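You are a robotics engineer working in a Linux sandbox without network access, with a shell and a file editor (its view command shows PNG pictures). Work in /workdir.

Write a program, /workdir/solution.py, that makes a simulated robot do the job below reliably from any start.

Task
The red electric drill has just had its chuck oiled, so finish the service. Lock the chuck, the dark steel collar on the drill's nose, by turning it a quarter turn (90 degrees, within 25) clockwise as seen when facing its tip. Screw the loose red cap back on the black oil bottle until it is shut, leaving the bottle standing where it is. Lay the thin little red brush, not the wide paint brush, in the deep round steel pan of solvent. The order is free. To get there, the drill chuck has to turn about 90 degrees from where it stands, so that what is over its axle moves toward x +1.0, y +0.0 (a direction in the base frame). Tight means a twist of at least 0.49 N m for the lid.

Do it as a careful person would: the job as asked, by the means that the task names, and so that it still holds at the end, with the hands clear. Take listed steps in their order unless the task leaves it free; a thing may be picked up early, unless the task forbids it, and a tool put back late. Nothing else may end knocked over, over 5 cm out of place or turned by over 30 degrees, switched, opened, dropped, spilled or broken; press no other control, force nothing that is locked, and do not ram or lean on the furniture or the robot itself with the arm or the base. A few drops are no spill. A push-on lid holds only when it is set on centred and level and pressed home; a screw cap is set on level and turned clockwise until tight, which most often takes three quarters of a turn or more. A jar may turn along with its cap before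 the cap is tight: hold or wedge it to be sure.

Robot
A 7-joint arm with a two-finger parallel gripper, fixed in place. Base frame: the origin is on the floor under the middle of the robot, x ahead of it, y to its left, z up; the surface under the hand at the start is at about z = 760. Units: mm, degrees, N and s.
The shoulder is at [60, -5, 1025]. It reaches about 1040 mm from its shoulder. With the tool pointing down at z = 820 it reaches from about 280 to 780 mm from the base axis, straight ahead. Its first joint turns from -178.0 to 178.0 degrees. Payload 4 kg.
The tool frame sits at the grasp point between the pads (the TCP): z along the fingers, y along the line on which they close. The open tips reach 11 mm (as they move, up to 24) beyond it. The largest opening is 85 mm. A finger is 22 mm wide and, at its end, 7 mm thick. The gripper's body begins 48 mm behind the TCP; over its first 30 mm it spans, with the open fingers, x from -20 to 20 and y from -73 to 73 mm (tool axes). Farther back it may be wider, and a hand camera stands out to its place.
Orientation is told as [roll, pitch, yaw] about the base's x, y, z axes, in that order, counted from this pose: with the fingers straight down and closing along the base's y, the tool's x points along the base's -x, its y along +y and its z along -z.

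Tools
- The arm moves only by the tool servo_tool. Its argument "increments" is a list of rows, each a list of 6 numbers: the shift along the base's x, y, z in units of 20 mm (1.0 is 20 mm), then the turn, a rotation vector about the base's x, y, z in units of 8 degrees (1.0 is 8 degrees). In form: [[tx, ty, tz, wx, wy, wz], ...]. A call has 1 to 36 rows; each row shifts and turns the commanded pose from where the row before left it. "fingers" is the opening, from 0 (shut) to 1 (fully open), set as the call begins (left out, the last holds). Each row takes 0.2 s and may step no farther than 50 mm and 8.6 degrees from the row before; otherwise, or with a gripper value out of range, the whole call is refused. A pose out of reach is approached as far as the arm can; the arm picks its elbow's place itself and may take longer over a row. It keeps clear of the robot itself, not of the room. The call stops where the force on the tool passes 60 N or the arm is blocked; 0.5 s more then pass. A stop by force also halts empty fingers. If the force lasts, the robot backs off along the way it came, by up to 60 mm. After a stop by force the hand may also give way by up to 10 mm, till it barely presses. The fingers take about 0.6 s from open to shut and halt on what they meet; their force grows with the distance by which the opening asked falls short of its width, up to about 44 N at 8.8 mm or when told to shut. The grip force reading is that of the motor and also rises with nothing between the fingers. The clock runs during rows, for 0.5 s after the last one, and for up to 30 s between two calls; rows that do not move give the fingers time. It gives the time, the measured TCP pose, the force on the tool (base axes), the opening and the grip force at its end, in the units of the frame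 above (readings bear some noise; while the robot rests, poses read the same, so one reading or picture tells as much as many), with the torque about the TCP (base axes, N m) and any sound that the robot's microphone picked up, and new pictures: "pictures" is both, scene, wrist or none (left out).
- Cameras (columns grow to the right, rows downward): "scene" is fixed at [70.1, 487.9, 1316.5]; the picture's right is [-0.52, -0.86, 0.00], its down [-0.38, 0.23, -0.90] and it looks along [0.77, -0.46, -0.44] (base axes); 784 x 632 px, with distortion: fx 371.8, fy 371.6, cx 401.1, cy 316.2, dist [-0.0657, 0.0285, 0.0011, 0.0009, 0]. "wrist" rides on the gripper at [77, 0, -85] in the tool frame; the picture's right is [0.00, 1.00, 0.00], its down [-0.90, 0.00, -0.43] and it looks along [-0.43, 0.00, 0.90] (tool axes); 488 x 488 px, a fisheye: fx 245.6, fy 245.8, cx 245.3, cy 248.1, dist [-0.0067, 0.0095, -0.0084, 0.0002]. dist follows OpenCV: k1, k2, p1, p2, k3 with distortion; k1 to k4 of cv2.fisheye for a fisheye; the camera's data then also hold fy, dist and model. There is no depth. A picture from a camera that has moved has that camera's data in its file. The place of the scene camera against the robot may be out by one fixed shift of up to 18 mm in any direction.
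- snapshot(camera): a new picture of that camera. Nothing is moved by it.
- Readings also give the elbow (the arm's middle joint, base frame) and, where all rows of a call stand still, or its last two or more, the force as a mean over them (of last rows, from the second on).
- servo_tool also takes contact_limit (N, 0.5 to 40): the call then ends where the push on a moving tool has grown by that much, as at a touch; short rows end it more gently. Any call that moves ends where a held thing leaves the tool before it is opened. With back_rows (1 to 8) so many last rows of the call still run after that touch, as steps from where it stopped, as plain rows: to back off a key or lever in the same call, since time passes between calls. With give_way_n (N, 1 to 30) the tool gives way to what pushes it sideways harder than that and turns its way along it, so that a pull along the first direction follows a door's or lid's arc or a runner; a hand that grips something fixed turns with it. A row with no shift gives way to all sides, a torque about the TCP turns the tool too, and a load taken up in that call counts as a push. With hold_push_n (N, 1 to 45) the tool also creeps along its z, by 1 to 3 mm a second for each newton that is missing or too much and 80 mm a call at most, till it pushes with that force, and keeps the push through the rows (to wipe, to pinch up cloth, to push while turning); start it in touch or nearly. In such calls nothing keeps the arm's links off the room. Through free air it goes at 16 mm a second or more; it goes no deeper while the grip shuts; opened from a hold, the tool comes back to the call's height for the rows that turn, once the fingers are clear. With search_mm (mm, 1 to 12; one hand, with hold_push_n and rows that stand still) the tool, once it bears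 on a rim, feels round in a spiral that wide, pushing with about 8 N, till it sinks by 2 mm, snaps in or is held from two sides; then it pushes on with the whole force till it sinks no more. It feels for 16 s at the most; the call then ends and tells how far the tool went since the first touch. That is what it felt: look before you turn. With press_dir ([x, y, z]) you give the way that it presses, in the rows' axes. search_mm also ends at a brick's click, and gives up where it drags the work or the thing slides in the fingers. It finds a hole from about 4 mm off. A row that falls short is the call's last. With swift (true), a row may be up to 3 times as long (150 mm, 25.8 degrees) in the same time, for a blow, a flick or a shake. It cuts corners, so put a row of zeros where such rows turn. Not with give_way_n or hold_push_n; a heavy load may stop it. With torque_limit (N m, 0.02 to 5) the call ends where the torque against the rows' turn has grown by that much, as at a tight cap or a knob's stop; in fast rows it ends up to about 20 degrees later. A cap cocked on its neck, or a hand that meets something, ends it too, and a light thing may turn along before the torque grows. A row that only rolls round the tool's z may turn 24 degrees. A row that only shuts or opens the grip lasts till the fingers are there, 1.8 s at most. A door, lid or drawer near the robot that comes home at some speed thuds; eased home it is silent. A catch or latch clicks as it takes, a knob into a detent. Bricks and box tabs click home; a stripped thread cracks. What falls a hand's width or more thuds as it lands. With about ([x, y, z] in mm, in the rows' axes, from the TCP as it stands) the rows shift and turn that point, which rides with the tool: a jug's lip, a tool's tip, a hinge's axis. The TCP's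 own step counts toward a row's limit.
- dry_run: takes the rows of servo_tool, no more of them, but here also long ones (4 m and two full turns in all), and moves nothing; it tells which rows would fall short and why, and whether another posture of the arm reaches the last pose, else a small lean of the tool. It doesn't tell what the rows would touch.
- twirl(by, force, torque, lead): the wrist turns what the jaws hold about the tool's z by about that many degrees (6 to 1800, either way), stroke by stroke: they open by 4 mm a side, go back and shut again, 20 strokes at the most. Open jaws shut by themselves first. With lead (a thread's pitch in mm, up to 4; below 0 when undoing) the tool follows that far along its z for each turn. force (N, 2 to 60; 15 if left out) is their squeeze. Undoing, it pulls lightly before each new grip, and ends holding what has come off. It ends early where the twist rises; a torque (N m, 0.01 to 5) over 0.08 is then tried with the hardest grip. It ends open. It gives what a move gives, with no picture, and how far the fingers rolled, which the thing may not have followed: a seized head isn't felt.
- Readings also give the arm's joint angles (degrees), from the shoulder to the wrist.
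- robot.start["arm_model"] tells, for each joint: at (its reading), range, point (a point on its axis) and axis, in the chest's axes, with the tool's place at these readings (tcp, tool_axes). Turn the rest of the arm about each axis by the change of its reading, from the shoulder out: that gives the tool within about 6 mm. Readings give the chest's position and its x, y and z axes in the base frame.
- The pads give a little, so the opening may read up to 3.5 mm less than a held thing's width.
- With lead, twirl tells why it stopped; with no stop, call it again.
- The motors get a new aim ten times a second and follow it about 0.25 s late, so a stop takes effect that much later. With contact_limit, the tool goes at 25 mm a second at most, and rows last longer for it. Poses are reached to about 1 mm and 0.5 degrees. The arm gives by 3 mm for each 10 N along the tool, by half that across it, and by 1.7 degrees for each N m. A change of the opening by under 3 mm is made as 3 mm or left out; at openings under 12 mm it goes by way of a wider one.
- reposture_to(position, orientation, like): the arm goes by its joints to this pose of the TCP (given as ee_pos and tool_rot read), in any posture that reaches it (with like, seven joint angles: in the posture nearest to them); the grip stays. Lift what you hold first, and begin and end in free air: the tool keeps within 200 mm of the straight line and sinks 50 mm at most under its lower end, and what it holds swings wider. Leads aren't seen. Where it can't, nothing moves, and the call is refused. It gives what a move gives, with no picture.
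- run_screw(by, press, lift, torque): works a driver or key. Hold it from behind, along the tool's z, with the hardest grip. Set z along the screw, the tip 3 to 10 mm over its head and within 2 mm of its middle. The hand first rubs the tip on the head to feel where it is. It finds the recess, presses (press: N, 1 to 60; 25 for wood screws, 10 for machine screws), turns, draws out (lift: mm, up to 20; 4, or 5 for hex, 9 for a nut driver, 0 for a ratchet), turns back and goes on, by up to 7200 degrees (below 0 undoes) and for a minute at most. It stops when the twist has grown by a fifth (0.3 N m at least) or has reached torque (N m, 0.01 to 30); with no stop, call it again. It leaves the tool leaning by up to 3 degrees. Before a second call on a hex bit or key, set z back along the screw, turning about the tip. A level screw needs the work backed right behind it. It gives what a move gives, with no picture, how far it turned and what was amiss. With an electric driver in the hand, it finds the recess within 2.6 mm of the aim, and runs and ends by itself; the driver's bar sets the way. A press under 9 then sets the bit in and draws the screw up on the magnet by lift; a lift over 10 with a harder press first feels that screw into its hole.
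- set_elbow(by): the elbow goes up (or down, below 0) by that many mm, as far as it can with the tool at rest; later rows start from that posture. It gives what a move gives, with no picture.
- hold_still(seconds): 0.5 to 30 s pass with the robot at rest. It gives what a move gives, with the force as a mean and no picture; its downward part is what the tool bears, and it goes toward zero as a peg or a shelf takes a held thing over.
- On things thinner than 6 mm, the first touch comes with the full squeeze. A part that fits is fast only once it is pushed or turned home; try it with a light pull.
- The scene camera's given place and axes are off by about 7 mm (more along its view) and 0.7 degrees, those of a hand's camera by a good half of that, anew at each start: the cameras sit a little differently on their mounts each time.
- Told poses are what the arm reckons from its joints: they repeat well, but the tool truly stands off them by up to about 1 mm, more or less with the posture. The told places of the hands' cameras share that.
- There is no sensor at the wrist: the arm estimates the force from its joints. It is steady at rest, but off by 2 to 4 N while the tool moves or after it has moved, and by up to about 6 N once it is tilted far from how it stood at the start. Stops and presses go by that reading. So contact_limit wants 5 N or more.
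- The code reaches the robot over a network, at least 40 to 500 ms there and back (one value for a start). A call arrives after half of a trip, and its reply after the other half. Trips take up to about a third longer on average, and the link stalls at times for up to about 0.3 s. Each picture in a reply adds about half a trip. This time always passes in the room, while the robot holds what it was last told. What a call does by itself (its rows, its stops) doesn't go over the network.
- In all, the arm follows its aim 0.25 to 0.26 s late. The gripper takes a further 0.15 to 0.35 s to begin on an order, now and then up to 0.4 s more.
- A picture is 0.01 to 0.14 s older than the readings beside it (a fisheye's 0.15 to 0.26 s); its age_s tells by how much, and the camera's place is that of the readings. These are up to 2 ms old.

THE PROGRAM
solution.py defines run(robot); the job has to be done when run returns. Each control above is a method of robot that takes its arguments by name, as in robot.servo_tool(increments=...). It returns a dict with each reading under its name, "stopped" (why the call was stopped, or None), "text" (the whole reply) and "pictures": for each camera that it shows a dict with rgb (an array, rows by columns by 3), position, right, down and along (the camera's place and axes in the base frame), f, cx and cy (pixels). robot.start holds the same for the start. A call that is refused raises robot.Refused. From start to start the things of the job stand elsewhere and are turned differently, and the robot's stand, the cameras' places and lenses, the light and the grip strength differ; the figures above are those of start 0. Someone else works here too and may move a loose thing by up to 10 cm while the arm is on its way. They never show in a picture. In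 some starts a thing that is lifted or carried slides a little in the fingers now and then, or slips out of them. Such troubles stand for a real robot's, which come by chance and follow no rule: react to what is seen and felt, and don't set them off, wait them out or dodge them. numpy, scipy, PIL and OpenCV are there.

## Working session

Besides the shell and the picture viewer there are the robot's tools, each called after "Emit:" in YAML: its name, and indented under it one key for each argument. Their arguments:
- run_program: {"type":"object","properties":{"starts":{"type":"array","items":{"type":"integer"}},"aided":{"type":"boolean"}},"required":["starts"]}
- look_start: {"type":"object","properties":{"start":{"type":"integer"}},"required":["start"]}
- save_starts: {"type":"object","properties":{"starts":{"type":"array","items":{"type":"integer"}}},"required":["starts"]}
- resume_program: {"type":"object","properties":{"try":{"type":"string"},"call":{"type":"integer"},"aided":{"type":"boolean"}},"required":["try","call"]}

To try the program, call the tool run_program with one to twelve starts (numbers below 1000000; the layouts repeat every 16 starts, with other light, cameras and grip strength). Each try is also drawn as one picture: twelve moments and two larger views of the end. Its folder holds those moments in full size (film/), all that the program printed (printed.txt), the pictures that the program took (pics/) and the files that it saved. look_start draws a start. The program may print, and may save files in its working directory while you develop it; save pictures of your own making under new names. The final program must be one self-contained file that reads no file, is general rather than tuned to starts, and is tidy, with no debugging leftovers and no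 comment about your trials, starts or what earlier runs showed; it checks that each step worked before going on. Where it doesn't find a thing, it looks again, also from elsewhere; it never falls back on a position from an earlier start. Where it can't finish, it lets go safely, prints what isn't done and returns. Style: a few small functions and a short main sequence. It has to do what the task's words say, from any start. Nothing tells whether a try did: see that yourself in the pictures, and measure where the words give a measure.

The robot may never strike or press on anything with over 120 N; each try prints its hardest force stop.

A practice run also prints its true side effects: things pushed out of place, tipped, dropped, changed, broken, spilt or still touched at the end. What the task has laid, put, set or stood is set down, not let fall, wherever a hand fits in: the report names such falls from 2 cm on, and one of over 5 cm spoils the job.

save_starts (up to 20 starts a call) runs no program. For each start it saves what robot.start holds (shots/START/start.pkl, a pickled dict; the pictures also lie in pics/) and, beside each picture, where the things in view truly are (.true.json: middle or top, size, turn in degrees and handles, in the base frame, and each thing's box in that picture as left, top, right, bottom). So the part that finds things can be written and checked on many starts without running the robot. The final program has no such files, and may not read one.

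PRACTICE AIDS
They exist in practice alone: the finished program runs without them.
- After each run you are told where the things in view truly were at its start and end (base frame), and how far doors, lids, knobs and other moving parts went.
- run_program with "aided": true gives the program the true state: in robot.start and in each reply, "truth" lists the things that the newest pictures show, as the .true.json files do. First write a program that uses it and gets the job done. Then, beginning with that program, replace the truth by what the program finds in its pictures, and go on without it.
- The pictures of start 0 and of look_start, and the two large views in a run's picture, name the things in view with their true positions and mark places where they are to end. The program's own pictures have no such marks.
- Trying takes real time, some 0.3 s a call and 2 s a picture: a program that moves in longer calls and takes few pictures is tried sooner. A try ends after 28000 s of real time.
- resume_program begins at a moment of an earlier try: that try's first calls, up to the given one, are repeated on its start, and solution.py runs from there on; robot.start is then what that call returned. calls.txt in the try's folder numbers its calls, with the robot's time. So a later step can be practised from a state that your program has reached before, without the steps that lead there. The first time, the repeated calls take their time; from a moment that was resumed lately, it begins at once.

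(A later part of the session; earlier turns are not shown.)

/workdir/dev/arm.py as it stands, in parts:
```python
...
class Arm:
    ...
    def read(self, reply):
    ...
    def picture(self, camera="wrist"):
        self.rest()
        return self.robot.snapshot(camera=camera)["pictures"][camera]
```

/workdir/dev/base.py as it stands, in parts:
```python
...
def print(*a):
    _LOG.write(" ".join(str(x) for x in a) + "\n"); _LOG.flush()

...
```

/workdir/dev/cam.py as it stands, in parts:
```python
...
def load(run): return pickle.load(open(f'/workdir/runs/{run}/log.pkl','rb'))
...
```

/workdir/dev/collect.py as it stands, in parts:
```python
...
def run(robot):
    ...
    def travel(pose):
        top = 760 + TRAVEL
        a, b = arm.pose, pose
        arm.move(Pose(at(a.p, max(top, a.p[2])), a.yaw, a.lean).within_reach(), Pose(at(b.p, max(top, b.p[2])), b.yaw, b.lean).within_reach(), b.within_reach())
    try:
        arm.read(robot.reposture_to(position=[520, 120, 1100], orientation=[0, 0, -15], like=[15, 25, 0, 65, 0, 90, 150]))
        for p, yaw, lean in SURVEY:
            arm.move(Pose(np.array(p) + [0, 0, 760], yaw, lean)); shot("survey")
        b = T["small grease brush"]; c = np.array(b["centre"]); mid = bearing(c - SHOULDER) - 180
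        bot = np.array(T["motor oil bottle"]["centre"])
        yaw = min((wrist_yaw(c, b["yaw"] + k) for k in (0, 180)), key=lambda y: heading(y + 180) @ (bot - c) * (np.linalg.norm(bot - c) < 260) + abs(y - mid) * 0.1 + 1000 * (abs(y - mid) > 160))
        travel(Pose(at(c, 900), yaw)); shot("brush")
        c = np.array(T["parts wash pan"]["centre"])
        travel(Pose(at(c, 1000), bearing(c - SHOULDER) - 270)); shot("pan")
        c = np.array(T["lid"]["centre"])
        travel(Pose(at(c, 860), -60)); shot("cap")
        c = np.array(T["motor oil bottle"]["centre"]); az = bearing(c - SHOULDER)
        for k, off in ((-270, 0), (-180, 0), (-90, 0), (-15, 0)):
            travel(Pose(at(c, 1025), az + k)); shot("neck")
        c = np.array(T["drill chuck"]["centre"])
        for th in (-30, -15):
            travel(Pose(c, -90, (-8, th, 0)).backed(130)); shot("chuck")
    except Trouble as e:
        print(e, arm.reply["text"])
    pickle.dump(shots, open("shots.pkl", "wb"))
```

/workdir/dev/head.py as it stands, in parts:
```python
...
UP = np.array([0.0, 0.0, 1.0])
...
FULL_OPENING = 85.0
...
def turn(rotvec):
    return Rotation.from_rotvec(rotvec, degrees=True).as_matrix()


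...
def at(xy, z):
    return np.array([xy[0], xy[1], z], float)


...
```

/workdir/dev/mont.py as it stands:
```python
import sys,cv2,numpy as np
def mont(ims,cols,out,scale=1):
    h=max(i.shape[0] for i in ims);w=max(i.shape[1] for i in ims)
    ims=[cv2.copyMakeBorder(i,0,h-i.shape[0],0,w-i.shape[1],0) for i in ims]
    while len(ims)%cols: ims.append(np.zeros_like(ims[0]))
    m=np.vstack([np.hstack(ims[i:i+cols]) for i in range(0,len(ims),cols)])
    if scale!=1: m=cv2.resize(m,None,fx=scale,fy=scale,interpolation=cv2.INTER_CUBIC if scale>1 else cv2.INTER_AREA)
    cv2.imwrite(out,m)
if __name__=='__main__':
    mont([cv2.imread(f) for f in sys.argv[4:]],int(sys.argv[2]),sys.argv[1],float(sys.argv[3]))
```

```bash
cd /workdir; cat > dev/camera.py <<'EOF'
# ---------------------------------------------------------------- camera

def sample(image, uv):
    """Bilinear look-up of an image at an array of pixel positions."""
    flat = np.asarray(uv, np.float32).reshape(-1, uv.shape[-2], 2)
    values = cv2.remap(image, flat, None, cv2.INTER_LINEAR, borderMode=cv2.BORDER_CONSTANT)
    return values.reshape(uv.shape[:-1] + image.shape[2:])


class View:
    """A picture of the wrist camera, with the camera's pose corrected for its mounting."""

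    def __init__(self, picture, tool, opening, mount):
        self.tool, self.opening = tool, opening
        self.focal = np.array([picture["f"], picture["fy"]])
        self.centre = np.array([picture["cx"], picture["cy"]])
        self.dist = np.array(picture["dist"], float)
        axes = np.array([picture["right"], picture["down"], picture["along"]], float).T
        self.told = np.array(picture["position"], float), Rotation.from_matrix(axes).as_matrix()
        self.remount(mount)
        self.free = self.past_the_hand(picture["rgb"].shape)
        rgb = cv2.GaussianBlur(picture["rgb"].astype(np.float32), (0, 0), 0.6)
        grey = np.median(rgb[self.free > 0], axis=0)
        self.colour = rgb / grey.astype(np.float32)
        r, g, b = cv2.split(self.colour)
        self.light = np.log((r + g + b) / 3 + 0.08)
        self.red = (r - np.maximum(g, b)) / (r + 0.15)
        self.yellow = (np.minimum(r, g) - b) / (g + 0.15)

    def remount(self, mount):
        """Apply a shift and a turn, both in the camera's own axes, to its told pose."""
        eye, axes = self.told
        self.eye, self.axes = eye + axes @ mount[:3], axes @ turn(mount[3:6])

    def bend(self, angle):
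        return 1 + np.polyval(self.dist[::-1], angle ** 2) * angle ** 2

    def project(self, points):
        q = (points - self.eye) @ self.axes
        off = np.hypot(q[..., 0], q[..., 1]) + 1e-9
        angle = np.minimum(np.arctan2(off, q[..., 2]), 1.5)
        return q[..., :2] * (angle * self.bend(angle) / off)[..., None] * self.focal + self.centre

    def rays(self, uv):
        m = (uv - self.centre) / self.focal
        angle = off = np.hypot(m[..., 0], m[..., 1]) + 1e-9
        for _ in range(4):
            angle = off / self.bend(angle)
        return np.concatenate([m * (np.sin(angle) / off)[..., None], np.cos(angle)[..., None]], -1) @ self.axes.T

    def on_plane(self, uv, z):
        rays = self.rays(uv)
        return self.eye + rays * ((z - self.eye[2]) / rays[..., 2])[..., None]

    def past_the_hand(self, shape):
        """Mask of the pixels that show the room, and not the gripper or the lens's rim."""
        rays = self.rays(np.dstack(np.meshgrid(np.arange(shape[1]), np.arange(shape[0]))))
        in_lens = rays @ self.axes[:, 2] > np.cos(np.radians(61))
        eye, rays = (self.eye - self.tool.p) @ self.tool.R, rays @ self.tool.R
        front = eye + rays * ((14 - eye[0]) / np.minimum(rays[..., 0], -1e-6))[..., None]
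        back = eye + rays * ((-14 - eye[0]) / np.minimum(rays[..., 0], -1e-6))[..., None]
        beyond = front[..., 2] > finger_reach(self.opening) + 6
        between = (np.abs(back[..., 1]) < self.opening / 2 - 4) & (front[..., 2] > -26)
        return (in_lens & (beyond | between)).astype(np.float32)


def finger_reach(opening):
    """How far the finger tips reach beyond the TCP."""
    return 24 - 13 * (min(max(opening, 0), FULL_OPENING) / FULL_OPENING) ** 2.6


class Grid:
    """A level raster onto which pictures are mapped."""

    def __init__(self, low, high, cell, z):
        self.low, self.cell, self.z = np.array(low, float), cell, z
        x, y = np.meshgrid(np.arange(low[0], high[0], cell), np.arange(low[1], high[1], cell))
        self.points = np.dstack([x, y, np.full_like(x, z)]).astype(float)

    def map(self, view, image):
        return sample(image, view.project(self.points))

    def place(self, cells):
        xy = self.low + np.asarray(cells, float) * self.cell
        return np.concatenate([xy, np.full(xy.shape[:-1] + (1,), self.z)], -1)


def grain(view, grid):
    """The bench's grain as seen from straight above, and where it is seen well."""
    light = grid.map(view, view.light)
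    steep = (view.eye[2] - grid.z) / np.linalg.norm(grid.points - view.eye, axis=2) > 0.6
    plain = (grid.map(view, view.free) > 0.99) & steep & (grid.map(view, view.red) < 0.2) & (light > -0.9)
    detail = cv2.GaussianBlur(light, (0, 0), 1.0) - cv2.GaussianBlur(light, (0, 0), 5.0)
    return np.tanh(detail * 8), cv2.blur(plain.astype(np.float32), (31, 31)) > 0.97


def match_grain(first, second, search, half=14):
    """Pairs of cells at which two maps of the grain show the same spot."""
    both = (first[1] & second[1]).astype(np.uint8)
    edge = half + search
    both[:edge] = both[-edge:] = both[:, :edge] = both[:, -edge:] = 0
    corners = cv2.goodFeaturesToTrack(first[0], 90, 0.01, 14, mask=both, blockSize=15)
    pairs = []
    for x, y in ([] if corners is None else corners[:, 0].astype(int)):
        fit = cv2.matchTemplate(second[0][y - edge:y + edge + 1, x - edge:x + edge + 1],
                                first[0][y - half:y + half + 1, x - half:x + half + 1], cv2.TM_CCOEFF_NORMED)
        _, best, _, (i, j) = cv2.minMaxLoc(fit)
        if best > 0.6 and 0 < i < 2 * search and 0 < j < 2 * search:
            sub = [(a - c) / (2 * (a - 2 * b + c) - 1e-9) for a, b, c in (fit[j, i - 1:i + 2], fit[j - 1:j + 2, i])]
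            pairs.append([[x, y], [x + i - search + sub[0], y + j - search + sub[1]]])
    return np.reshape(pairs, (-1, 2, 2))


def calibrate(views, bench):
    """The camera's mounting error and the bench's height that make all views of the grain agree."""
    start = np.r_[np.zeros(6), bench]
    best, spread = start, np.array([3, 3, 3, 0.4, 0.4, 0.4, 20])
    for search in (16, 4):
        grid = Grid(WORK_AREA[0], WORK_AREA[1], 1.6, best[6])
        maps = [grain(view, grid) for view in views]
        ties = []
        for i, a in enumerate(views):
            for j, b in enumerate(views[:i]):
                spots = grid.place(match_grain(maps[i], maps[j], search))
                ties.append((a, a.project(spots[:, 0]), b, b.project(spots[:, 1])))

        def gaps(x):
            for view in views:
                view.remount(x)
            return np.vstack([a.on_plane(u, x[6]) - b.on_plane(v, x[6]) for a, u, b, v in ties])[:, :2]

        for scale in (4.0, 0.7):
            best = least_squares(lambda x: np.r_[gaps(x).ravel(), (x - start) / spread], best,
                                 loss="cauchy", f_scale=scale, x_scale=spread).x
        agreeing = int(np.sum(np.linalg.norm(gaps(best), axis=1) < 1.5))
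    return best[:6], best[6], agreeing


EOF
sed -i 's/^TRAVEL = .*/&\nWORK_AREA = (230, -520), (900, 700)/' dev/head.py
cat > dev/data.py <<'EOF'
import pickle,glob,sys,time
sys.path.insert(0,'/workdir/dev')
from mont import mont
def src(*names): return "".join(open(f'/workdir/dev/{n}.py').read() for n in names)
def runs(pat='0[01]*'): return sorted(glob.glob(f'/workdir/runs/{pat}/shots.pkl'))
class R0: pass
def views(path,G,mount=None):
    import numpy as np
    out=[]
    for s in pickle.load(open(path,'rb')):
        r=R0();r.start=s['reply'];a=G['Arm'](r)
        v=G['View'](s['pic'],a.pose,a.width,np.zeros(6) if mount is None else mount);v.tag=s['tag'];v.truth=s['truth'];v.rgb=s['pic']['rgb'];v.reply=s['reply'];out.append(v)
    return out
EOF
cat > /tmp/t.py <<'EOF'
import sys;sys.path.insert(0,'/workdir/dev')
from data import *
exec(src('head','arm','camera'))
np.set_printoptions(precision=2,suppress=True,linewidth=200)
cal={}
for p in runs():
    V=views(p,globals());t=time.process_time()
    m,z,n=calibrate([v for v in V if v.tag=='survey'],760.);t=time.process_time()-t
    m2,z2,n2=calibrate([v for v in V if v.tag in('survey','brush','cap','neck')],760.)
    for v in V: v.remount(m)
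    v=[v for v in V if v.tag=='cap'][0]
    print(p.split('/')[-2],m,round(z,2),n,'|',m2-m,round(z2,2),n2,round(t,1))
    cal[p]=(m,z)
pickle.dump(cal,open('/workdir/dev/cal.pkl','wb'))
ims=[]
for p in runs()[:8]:
    v=views(p,globals(),cal[p][0])[0];ims.append((v.rgb*(0.5+0.5*v.free[...,None])+np.array([0,60,0])*(1-v.free[...,None])).astype(np.uint8)[:,:,::-1])
mont(ims,4,'/workdir/pics/a.png',0.6)
EOF
python3 /tmp/t.py
```

```text
009_start7 [-3.02  0.69  1.03 -0.06 -0.13 -0.13] 760.88 566 | [-0.5   0.19  0.39  0.03  0.05 -0.05] 760.82 2416 3.2
010_start0 [-2.31 -0.87 -6.88  0.13  0.05 -0.31] 759.63 808 | [-0.61 -0.33 -0.04 -0.04  0.06 -0.02] 760.16 3245 3.1
010_start1 [-2.82  0.61 -2.03 -0.25  0.22 -0.04] 759.58 741 | [ 0.34 -0.05 -0.11 -0.01 -0.03  0.01] 760.0 2924 2.5
010_start10 [ 2.1  -0.65 -0.75 -0.21  0.56 -0.09] 759.16 719 | [-0.45 -0.88 -0.81 -0.11  0.04  0.01] 760.05 2761 2.9
010_start11 [-3.86 -2.99  1.97  0.01 -0.1   0.12] 759.88 640 | [-0.83 -0.48  0.05 -0.05  0.07  0.02] 759.84 2444 2.2
010_start12 [ -0.08  -2.14 -15.23   0.11   0.06   0.26] 759.97 576 | [ 0.44 -0.18  0.78 -0.01 -0.03 -0.05] 759.98 2532 2.4
010_start13 [-3.05 -1.73  0.9   0.19 -0.06 -0.19] 760.36 693 | [-0.51 -0.37 -0.65 -0.05  0.04  0.04] 760.63 2483 2.4
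010_start14 [-0.78  4.24 -0.71 -0.27 -0.41 -0.44] 759.89 514 | [-0.75 -0.39 -0.06 -0.04  0.06  0.01] 759.95 2098 2.6
010_start15 [-3.5  -1.05  0.15  0.15  0.44  0.25] 760.36 401 | [ 0.2  -1.06 -0.63 -0.14 -0.03  0.05] 760.58 1962 3.2
010_start3 [-1.07  4.71  1.67  0.09 -0.14  0.19] 758.22 748 | [-0.13 -0.98 -0.51 -0.12  0.    0.04] 758.6 2901 3.0
010_start5 [ 1.14 -1.75 -5.48  0.07  0.22 -0.05] 758.68 583 | [-0.47 -0.3   1.17 -0.01  0.06 -0.07] 758.91 2506 2.6
010_start6 [-2.07  1.33  4.14  0.01  0.05  0.15] 758.17 730 | [-0.63 -0.05 -0.55 -0.01  0.05  0.01] 758.68 2486 3.0
010_start9 [-1.11 -3.7  -9.26 -0.05  0.64 -0.53] 760.19 672 | [-0.04  0.01 -0.06 -0.01  0.01  0.01] 760.38 2763 2.6
```

View /workdir/pics/a.png

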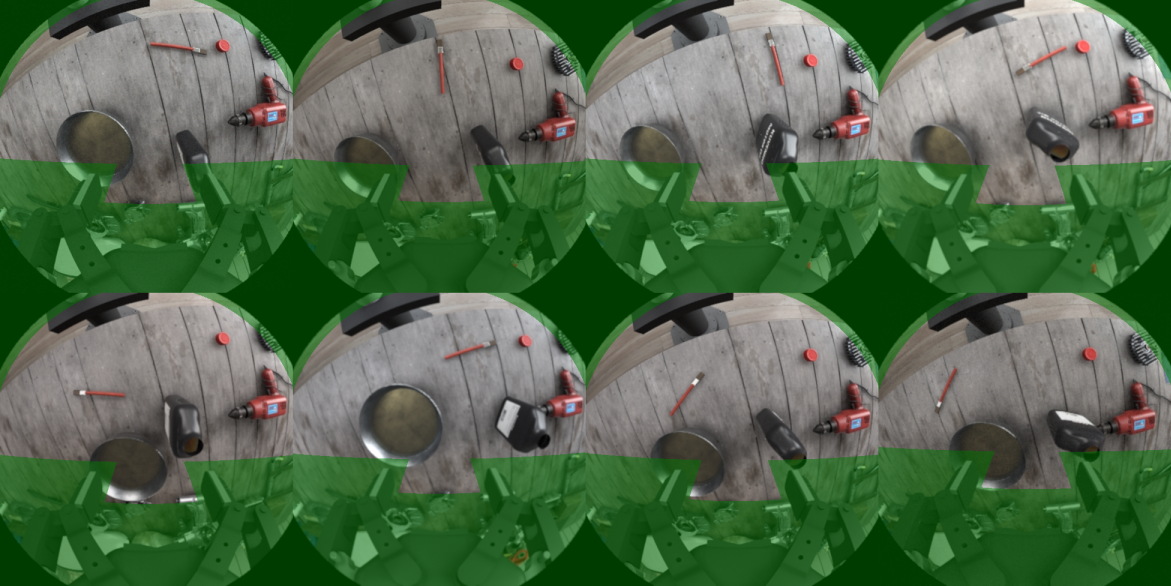

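```bash
cd /workdir; sed -i 's/np.array(\[3, 3, 3, 0.4, 0.4, 0.4, 20\])/np.array([3, 3, 7, 0.4, 0.4, 0.4, 20])/' dev/camera.py; cat > /tmp/t.py <<'EOF'
import sys;sys.path.insert(0,'/workdir/dev')
from data import *
exec(src('head','arm','camera'))
from cam import grid as gridlines
cal=pickle.load(open('/workdir/dev/cal.pkl','rb'))
A=[views(p,globals(),cal[p][0]) for p in runs()]
def frame(t): return np.array(t['centre']),turn(UP*t.get('yaw',0))
def carve(P):
    s=np.zeros(P.shape[:2]);n=s.copy()
    for V in A:
        c,R=frame(V[-1].truth['motor oil bottle']);c[2]=760
        for v in V:
            if v.tag in('survey','neck','pan','chuck'):
                uv=v.project(c+P@R.T);f=sample(v.free,uv);l=sample(v.light,uv);s+=f*((l>-0.55)&(l<0.25));n+=f
    return np.repeat((255*np.clip(s/np.maximum(n,1)*2.5,0,1)).astype(np.uint8)[...,None],3,2)
g=(np.arange(400)-199.5)*.5
U,W=np.meshgrid(g,-g);Z=0*U
ims=[gridlines(carve(np.dstack([U,Z,W+140])),.5),gridlines(carve(np.dstack([Z,U,W+140])),.5),gridlines(carve(np.dstack([U,W,Z+140])),.5)]
def avg(name,tags,z,sc,off=(0,0),rot=True):
    s=0;n=1e-6
    for V in A:
        c,R=frame(V[-1].truth[name]);c[2]=z
        for v in V:
            if v.tag in tags:
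                uv=v.project(c+(np.dstack([U*sc+off[0],W*sc+off[1],Z]))@(R.T if rot else np.eye(3)));f=sample(v.free,uv)[...,None];s=s+f*sample(v.colour,uv);n=n+f
    return gridlines((np.clip(s/n*.5,0,1)**.6*255).astype(np.uint8)[:,:,::-1].copy(),.5*sc)
ims+=[avg('motor oil bottle',['neck'],z,.3) for z in (983,977)]
ims+=[avg('drill chuck',['chuck'],793,1,(0,50)),avg('parts wash pan',['pan','survey'],836,1.4),avg('small grease brush',['brush'],765,1)]
mont(ims,4,'/workdir/pics/a.png')
EOF
python3 /tmp/t.py
```

```text
(no output)
```

View /workdir/pics/a.png

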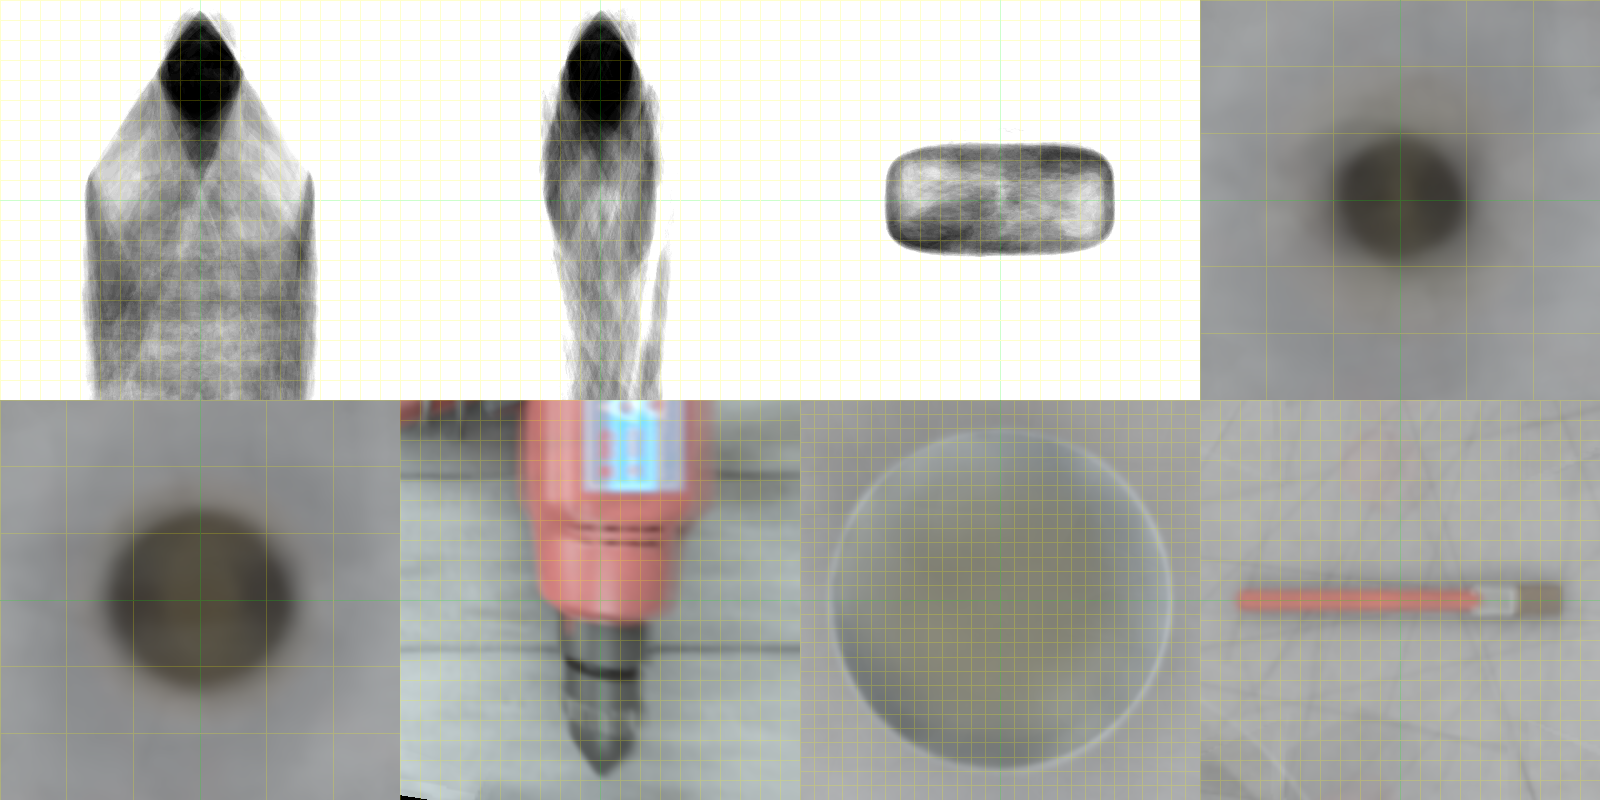

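```bash
cd /workdir; cat > dev/fit.py <<'EOF'
# ---------------------------------------------------------------- fitting outlines

def rings(*sections, count=32):
    """Points on level sections, each given as (height, half length, half width, squareness)."""
    angle = np.linspace(0, 2 * np.pi, count, endpoint=False)
    c, s = np.cos(angle), np.sin(angle)
    return np.vstack([np.c_[a * np.sign(c) * np.abs(c) ** (2 / n), b * np.sign(s) * np.abs(s) ** (2 / n), 0 * c + z]
                      for z, a, b, n in sections])


def lathe(*profile):
    """Points on a round body along z, given as (height, radius) pairs."""
    return rings(*[(z, r, r, 2) for z, r in profile])


def placed(points, origin, yaw=0.0):
    c, s = np.cos(np.radians(yaw)), np.sin(np.radians(yaw))
    return points @ np.array([[c, s, 0], [-s, c, 0], [0, 0, 1]]) + origin


def edge_steps(view, image, points, gap, count=96):
    """How the image changes, going outwards, along the convex outline of some points, and where that is seen."""
    hull = cv2.convexHull(view.project(points).astype(np.float32))[:, 0]
    sides = np.roll(hull, -1, axis=0) - hull
    lengths = np.linalg.norm(sides, axis=1) + 1e-6
    ends = np.cumsum(lengths)
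    way = (np.arange(count) + 0.5) / count * ends[-1]
    k = np.searchsorted(ends, way)
    along = sides[k] / lengths[k, None]
    spots = hull[k] + along * (way - ends[k] + lengths[k])[:, None]
    outward = along[:, ::-1] * [1, -1]
    probes = spots + np.array([-gap, -gap / 2, gap / 2, gap])[:, None, None] * outward
    values = sample(image, probes)
    return (values[2] + values[3] - values[0] - values[1]) / 2, sample(view.free, probes).min(axis=0)


def darker_inside(view, points, gap):
    steps, seen = edge_steps(view, view.light, points, gap)
    return np.mean(np.tanh(steps * 1.5) * seen)


def redder_inside(view, points, gap):
    steps, seen = edge_steps(view, view.red, points, gap)
    return np.mean(np.tanh(-steps * 2) * seen)


def any_edge(view, points, gap):
    light, seen = edge_steps(view, view.light, points, gap)
    yellow, _ = edge_steps(view, view.yellow, points, gap)
    return np.mean(np.tanh(2 * np.hypot(light, 1.5 * yellow)) * seen)


def climb(score, guess, reach, gaps=(5.0, 1.5)):
    """The parameters near a guess with the best score(parameters, gap), and that score."""
    x, reach = np.array(guess, float), np.array(reach, float)
    for gap in gaps:
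        simplex = np.vstack([x, x + np.diag(reach * gap / gaps[0])])
        result = minimize(lambda y: -score(y, gap), x, method="Nelder-Mead",
                          options=dict(initial_simplex=simplex, xatol=0.05, fatol=1e-4))
        x = result.x
    return x, -result.fun


EOF
cat > /tmp/t.py <<'EOF'
import sys;sys.path.insert(0,'/workdir/dev')
from data import *
exec(src('head','arm','camera','fit'))
np.set_printoptions(precision=2,suppress=True,linewidth=200)
cal=pickle.load(open('/workdir/dev/cal.pkl','rb'))
A=[views(p,globals(),cal[p][0]) for p in runs()]
for V,p in zip(A,runs()):
    T=V[-1].truth;c=np.array(T['motor oil bottle']['centre']);N=[v for v in V if v.tag=='neck']
    x,s=max((climb(lambda x,g:np.mean([any_edge(v,lathe((x[2],x[3]))+at(x,0),g) for v in N]),[c[0],c[1],z,16.5],[1,1,2,1],(2.5,1.2)) for z in (964,968,972)),key=lambda r:r[1])
    l=np.array(T['lid']['centre']);v=[v for v in V if v.tag=='cap'][0]
    y,s2=climb(lambda x,g:redder_inside(v,lathe((761,x[2]),(781,x[2]),(782,x[2]-1))+at(x,0),g),[l[0],l[1],19],[2,2,1])
    print(p.split('/')[-2],'neck',x-[c[0],c[1],0,0],round(s,2),'bench',round(cal[p][1],1),'cap',y-[l[0],l[1],0],round(s2,2))
def bs(x,g):
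    body=rings((3,x[0]-2,x[1]-2,4),(15,x[0],x[1],x[8]),(x[2],x[0],x[1],x[8]),(x[3],x[4],x[5],x[9]),(x[6],x[7],min(x[7],x[10]),2))
    return np.mean([darker_inside(v,placed(body,at(V[-1].truth['motor oil bottle']['centre'],760),V[-1].truth['motor oil bottle']['yaw']),g) for V in A[::2] for v in V if v.tag in('survey','neck')])
print(climb(bs,[57.5,28.5,150,168,50,26,190,24,4,3,20],[1,1,5,5,4,2,5,4,1,1,2],(2,)))
def ds(x,g):
    ch=lathe((x[0],1.5),(x[1],x[2]),(-10,x[3]),(14,x[4]))[:,[2,0,1]];no=lathe((22,x[5]),(42,x[5]))[:,[2,0,1]];red=lathe((x[6],x[7]),(90,x[8]))[:,[2,0,1]]
    return np.mean([darker_inside(v,placed(ch,c,90),g)+darker_inside(v,placed(no,c,90),g)+redder_inside(v,placed(red,c,90),g) for V in A for c in [np.array(V[-1].truth['drill chuck']['centre'])] for v in V if v.tag=='chuck'])
print(climb(ds,[-37,-18,15,18.5,17.5,20.5,47,30,35],[2,2,1,1,1,1,2,2,2],(2,)))
EOF
python3 /tmp/t.py
```

```text
009_start7 neck [  0.25  -0.78 971.46  16.7 ] 0.59 bench 760.9 cap [ 1.13 -0.05 19.81] 0.57
010_start0 neck [  0.78  -0.49 971.21  16.63] 0.6 bench 759.6 cap [ 1.37  0.86 19.73] 0.57
010_start1 neck [  0.42   0.6  970.79  16.66] 0.66 bench 759.6 cap [-0.01  1.28 19.73] 0.56
010_start10 neck [  0.63   0.32 971.9   16.31] 0.6 bench 759.2 cap [ 0.95  1.07 19.8 ] 0.5
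010_start11 neck [  0.09   0.38 971.16  16.53] 0.59 bench 759.9 cap [ 0.04  0.69 19.79] 0.54
010_start12 neck [  0.41   0.33 970.96  16.55] 0.61 bench 760.0 cap [-0.73  1.21 20.  ] 0.52
010_start13 neck [  0.19  -0.87 970.99  16.55] 0.59 bench 760.4 cap [ 0.66 -0.33 19.7 ] 0.55
010_start14 neck [  0.36   0.41 970.83  16.51] 0.58 bench 759.9 cap [ 0.43  1.2  19.77] 0.55
010_start15 neck [ -0.49   0.6  971.2   16.58] 0.61 bench 760.4 cap [-0.48  0.72 19.75] 0.54
010_start3 neck [ -0.27   0.2  970.69  16.6 ] 0.62 bench 758.2 cap [-1.03  0.25 19.46] 0.58
010_start5 neck [  0.55   0.85 970.7   16.61] 0.61 bench 758.7 cap [ 0.2   1.61 19.89] 0.54
010_start6 neck [  0.83  -0.4  969.77  16.77] 0.59 bench 758.2 cap [ 0.77  0.81 19.55] 0.59
010_start9 neck [  0.33   0.32 971.    16.79] 0.71 bench 760.2 cap [ 0.32  0.68 19.76] 0.6
(array([ 58.01,  26.  , 149.42, 152.65,  57.16,  27.52, 211.16,  16.04,   4.73,   3.78,  17.35]), np.float64(0.4159207046031952))
(array([-37.26, -16.74,  15.57,  18.57,  16.86,  21.03,  48.35,  27.94,  33.84]), np.float64(1.0563868284225464))
```

```bash
cd /workdir && ls dev runs && cat dev/head.py dev/arm.py
```

```text
dev:
arm.py
base.py
cal.pkl
cam.py
camera.py
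collect.py
data.py
e1.py
e2.py
e3.py
e4.py
e5.py
fit.py
head.py
mont.py

runs:
002_start1
003_start1
004_start1
005_start1
006_start1
007_start1
007_start17
007_start33
007_start49
007_start65
007_start81
008_start2
009_start7
010_start0
010_start1
010_start10
010_start11
010_start12
010_start13
010_start14
010_start15
010_start3
010_start5
010_start6
010_start9
"""Finish the drill service: brush into the solvent, cap on the oil bottle, chuck locked.

Units are mm, degrees, N and N m, in the robot's base frame. Everything is found
with the wrist camera, whose mounting is first calibrated on the grain of the bench.
"""
import cv2
import numpy as np
from scipy.optimize import least_squares, minimize
from scipy.spatial.transform import Rotation

UP = np.array([0.0, 0.0, 1.0])
TOOL_DOWN = np.diag([-1.0, 1.0, -1.0])
SHOULDER = np.array([60.0, 0.0, 1025.0])
WRIST_BACK = 310.0          # from the TCP back to the wrist joint
WRIST_REACH = 722.0         # from the shoulder to the wrist joint, elbow still bent
FULL_OPENING = 85.0
BENCH_Z = 760.0             # first guess, measured anew at each start
TRAVEL = 275.0              # TCP height over the bench that clears the bottle
WORK_AREA = (230, -520), (900, 700)


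class Trouble(Exception):
    """A step did not work out; it may be tried again after a fresh look."""


# ---------------------------------------------------------------- geometry

def turn(rotvec):
    return Rotation.from_rotvec(rotvec, degrees=True).as_matrix()


def heading(angle):
    return np.array([np.cos(np.radians(angle)), np.sin(np.radians(angle)), 0.0])


def bearing(v):
    return float(np.degrees(np.arctan2(v[1], v[0])))


def wrap(angle, period=360.0):
    return (angle + period / 2) % period - period / 2


def at(xy, z):
    return np.array([xy[0], xy[1], z], float)


class Pose:
    """A tool pose: turned by yaw from pointing down, then leant by a rotation vector."""

    def __init__(self, p, yaw, lean=(0.0, 0.0, 0.0)):
        self.p, self.yaw, self.lean = np.array(p, float), float(yaw), np.array(lean, float)
        self.R = turn(self.lean) @ turn(UP * self.yaw) @ TOOL_DOWN

    def moved(self, shift):
        return Pose(self.p + shift, self.yaw, self.lean)

    def backed(self, distance):
        return self.moved(-self.R[:, 2] * distance)

    def towards(self, other, part):
        return Pose(self.p + (other.p - self.p) * part, self.yaw + (other.yaw - self.yaw) * part,
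                    self.lean + (other.lean - self.lean) * part)

    def stretch(self):
        return np.linalg.norm(self.backed(WRIST_BACK).p - SHOULDER)

    def within_reach(self):
        """The same pose, leant towards the robot by as much as the arm's length requires."""
        pose, axis = self, heading(bearing(self.p - SHOULDER) - 90)
        for extra in range(1, 60):
            if pose.stretch() <= WRIST_REACH:
                break
            pose = Pose(self.p, self.yaw, self.lean + axis * extra)
        return pose


def wrist_yaw(p, yaw):
    """The yaw equal to the given one that lies within the last joint's range at p."""
    middle = bearing(p - SHOULDER) - 180
    return middle + wrap(yaw - middle)


# ---------------------------------------------------------------- arm

class Arm:
    """The robot's controls in terms of absolute poses."""

    def __init__(self, robot):
        self.robot = robot
        self.read(robot.start)

    def read(self, reply):
        self.reply = reply
        self.width = reply["width"]
        self.roll_joint = reply["joint angles"][6]
        p = np.array(reply["ee_pos"], float)
        R = Rotation.from_euler("xyz", reply["tool_rot"], degrees=True).as_matrix()
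        axis = np.cross(UP, R[:, 2])
        lean = axis / max(np.linalg.norm(axis), 1e-9) * np.degrees(np.arccos(min(R[2, 2], 1.0)))
        expected = bearing(p - SHOULDER) + self.roll_joint - 180
        self.pose = Pose(p, expected + wrap(bearing((turn(-lean) @ R)[:, 0]) - expected), lean)
        return reply

    def servo(self, rows, **options):
        """Run rows of [shift in mm, turn in degrees]; tell why they were stopped, if they were."""
        rows = (np.array(rows, float) / [20, 20, 20, 8, 8, 8]).tolist()
        for first in range(0, len(rows), 36):
            reply = self.read(self.robot.servo_tool(increments=rows[first:first + 36], **options))
            if reply["stopped"]:
                return reply["stopped"]
        return None

    def rest(self, rows=1, **options):
        return self.servo(np.zeros((rows, 6)), **options)

    def follow(self, *poses, step=35.0, **options):
        """Go through the poses in straight lines; tell why the move was stopped, if it was."""
        rows, last = [], self.pose
        for pose in poses:
            angle = abs(pose.yaw - last.yaw) + np.linalg.norm(pose.lean - last.lean)
            count = int(max(np.linalg.norm(pose.p - last.p) / step, angle / 8)) + 1
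            way = [last.towards(pose, k / count) for k in range(count + 1)]
            rows += [np.r_[b.p - a.p, Rotation.from_matrix(b.R @ a.R.T).as_rotvec(degrees=True)]
                     for a, b in zip(way, way[1:])]
            last = pose
        return self.servo(rows, **options)

    def move(self, *poses, **options):
        stopped = self.follow(*poses, **options)
        if stopped:
            raise Trouble("a move was cut short: " + stopped)

    def settle(self, pose, within=0.5):
        """Take out what is left of the servo's error at a pose that is almost reached."""
        for _ in range(5):
            askew = np.degrees(np.linalg.norm(self.pose.R - pose.R)) / np.sqrt(2)
            if np.linalg.norm(pose.p - self.pose.p) < within and askew < 0.6 * within:
                return
            self.move(pose, step=10)

    def grip(self, opening):
        self.rest(fingers=min(opening / FULL_OPENING, 1.0))

    def picture(self, camera="wrist"):
        self.rest()
        return self.robot.snapshot(camera=camera)["pictures"][camera]
```

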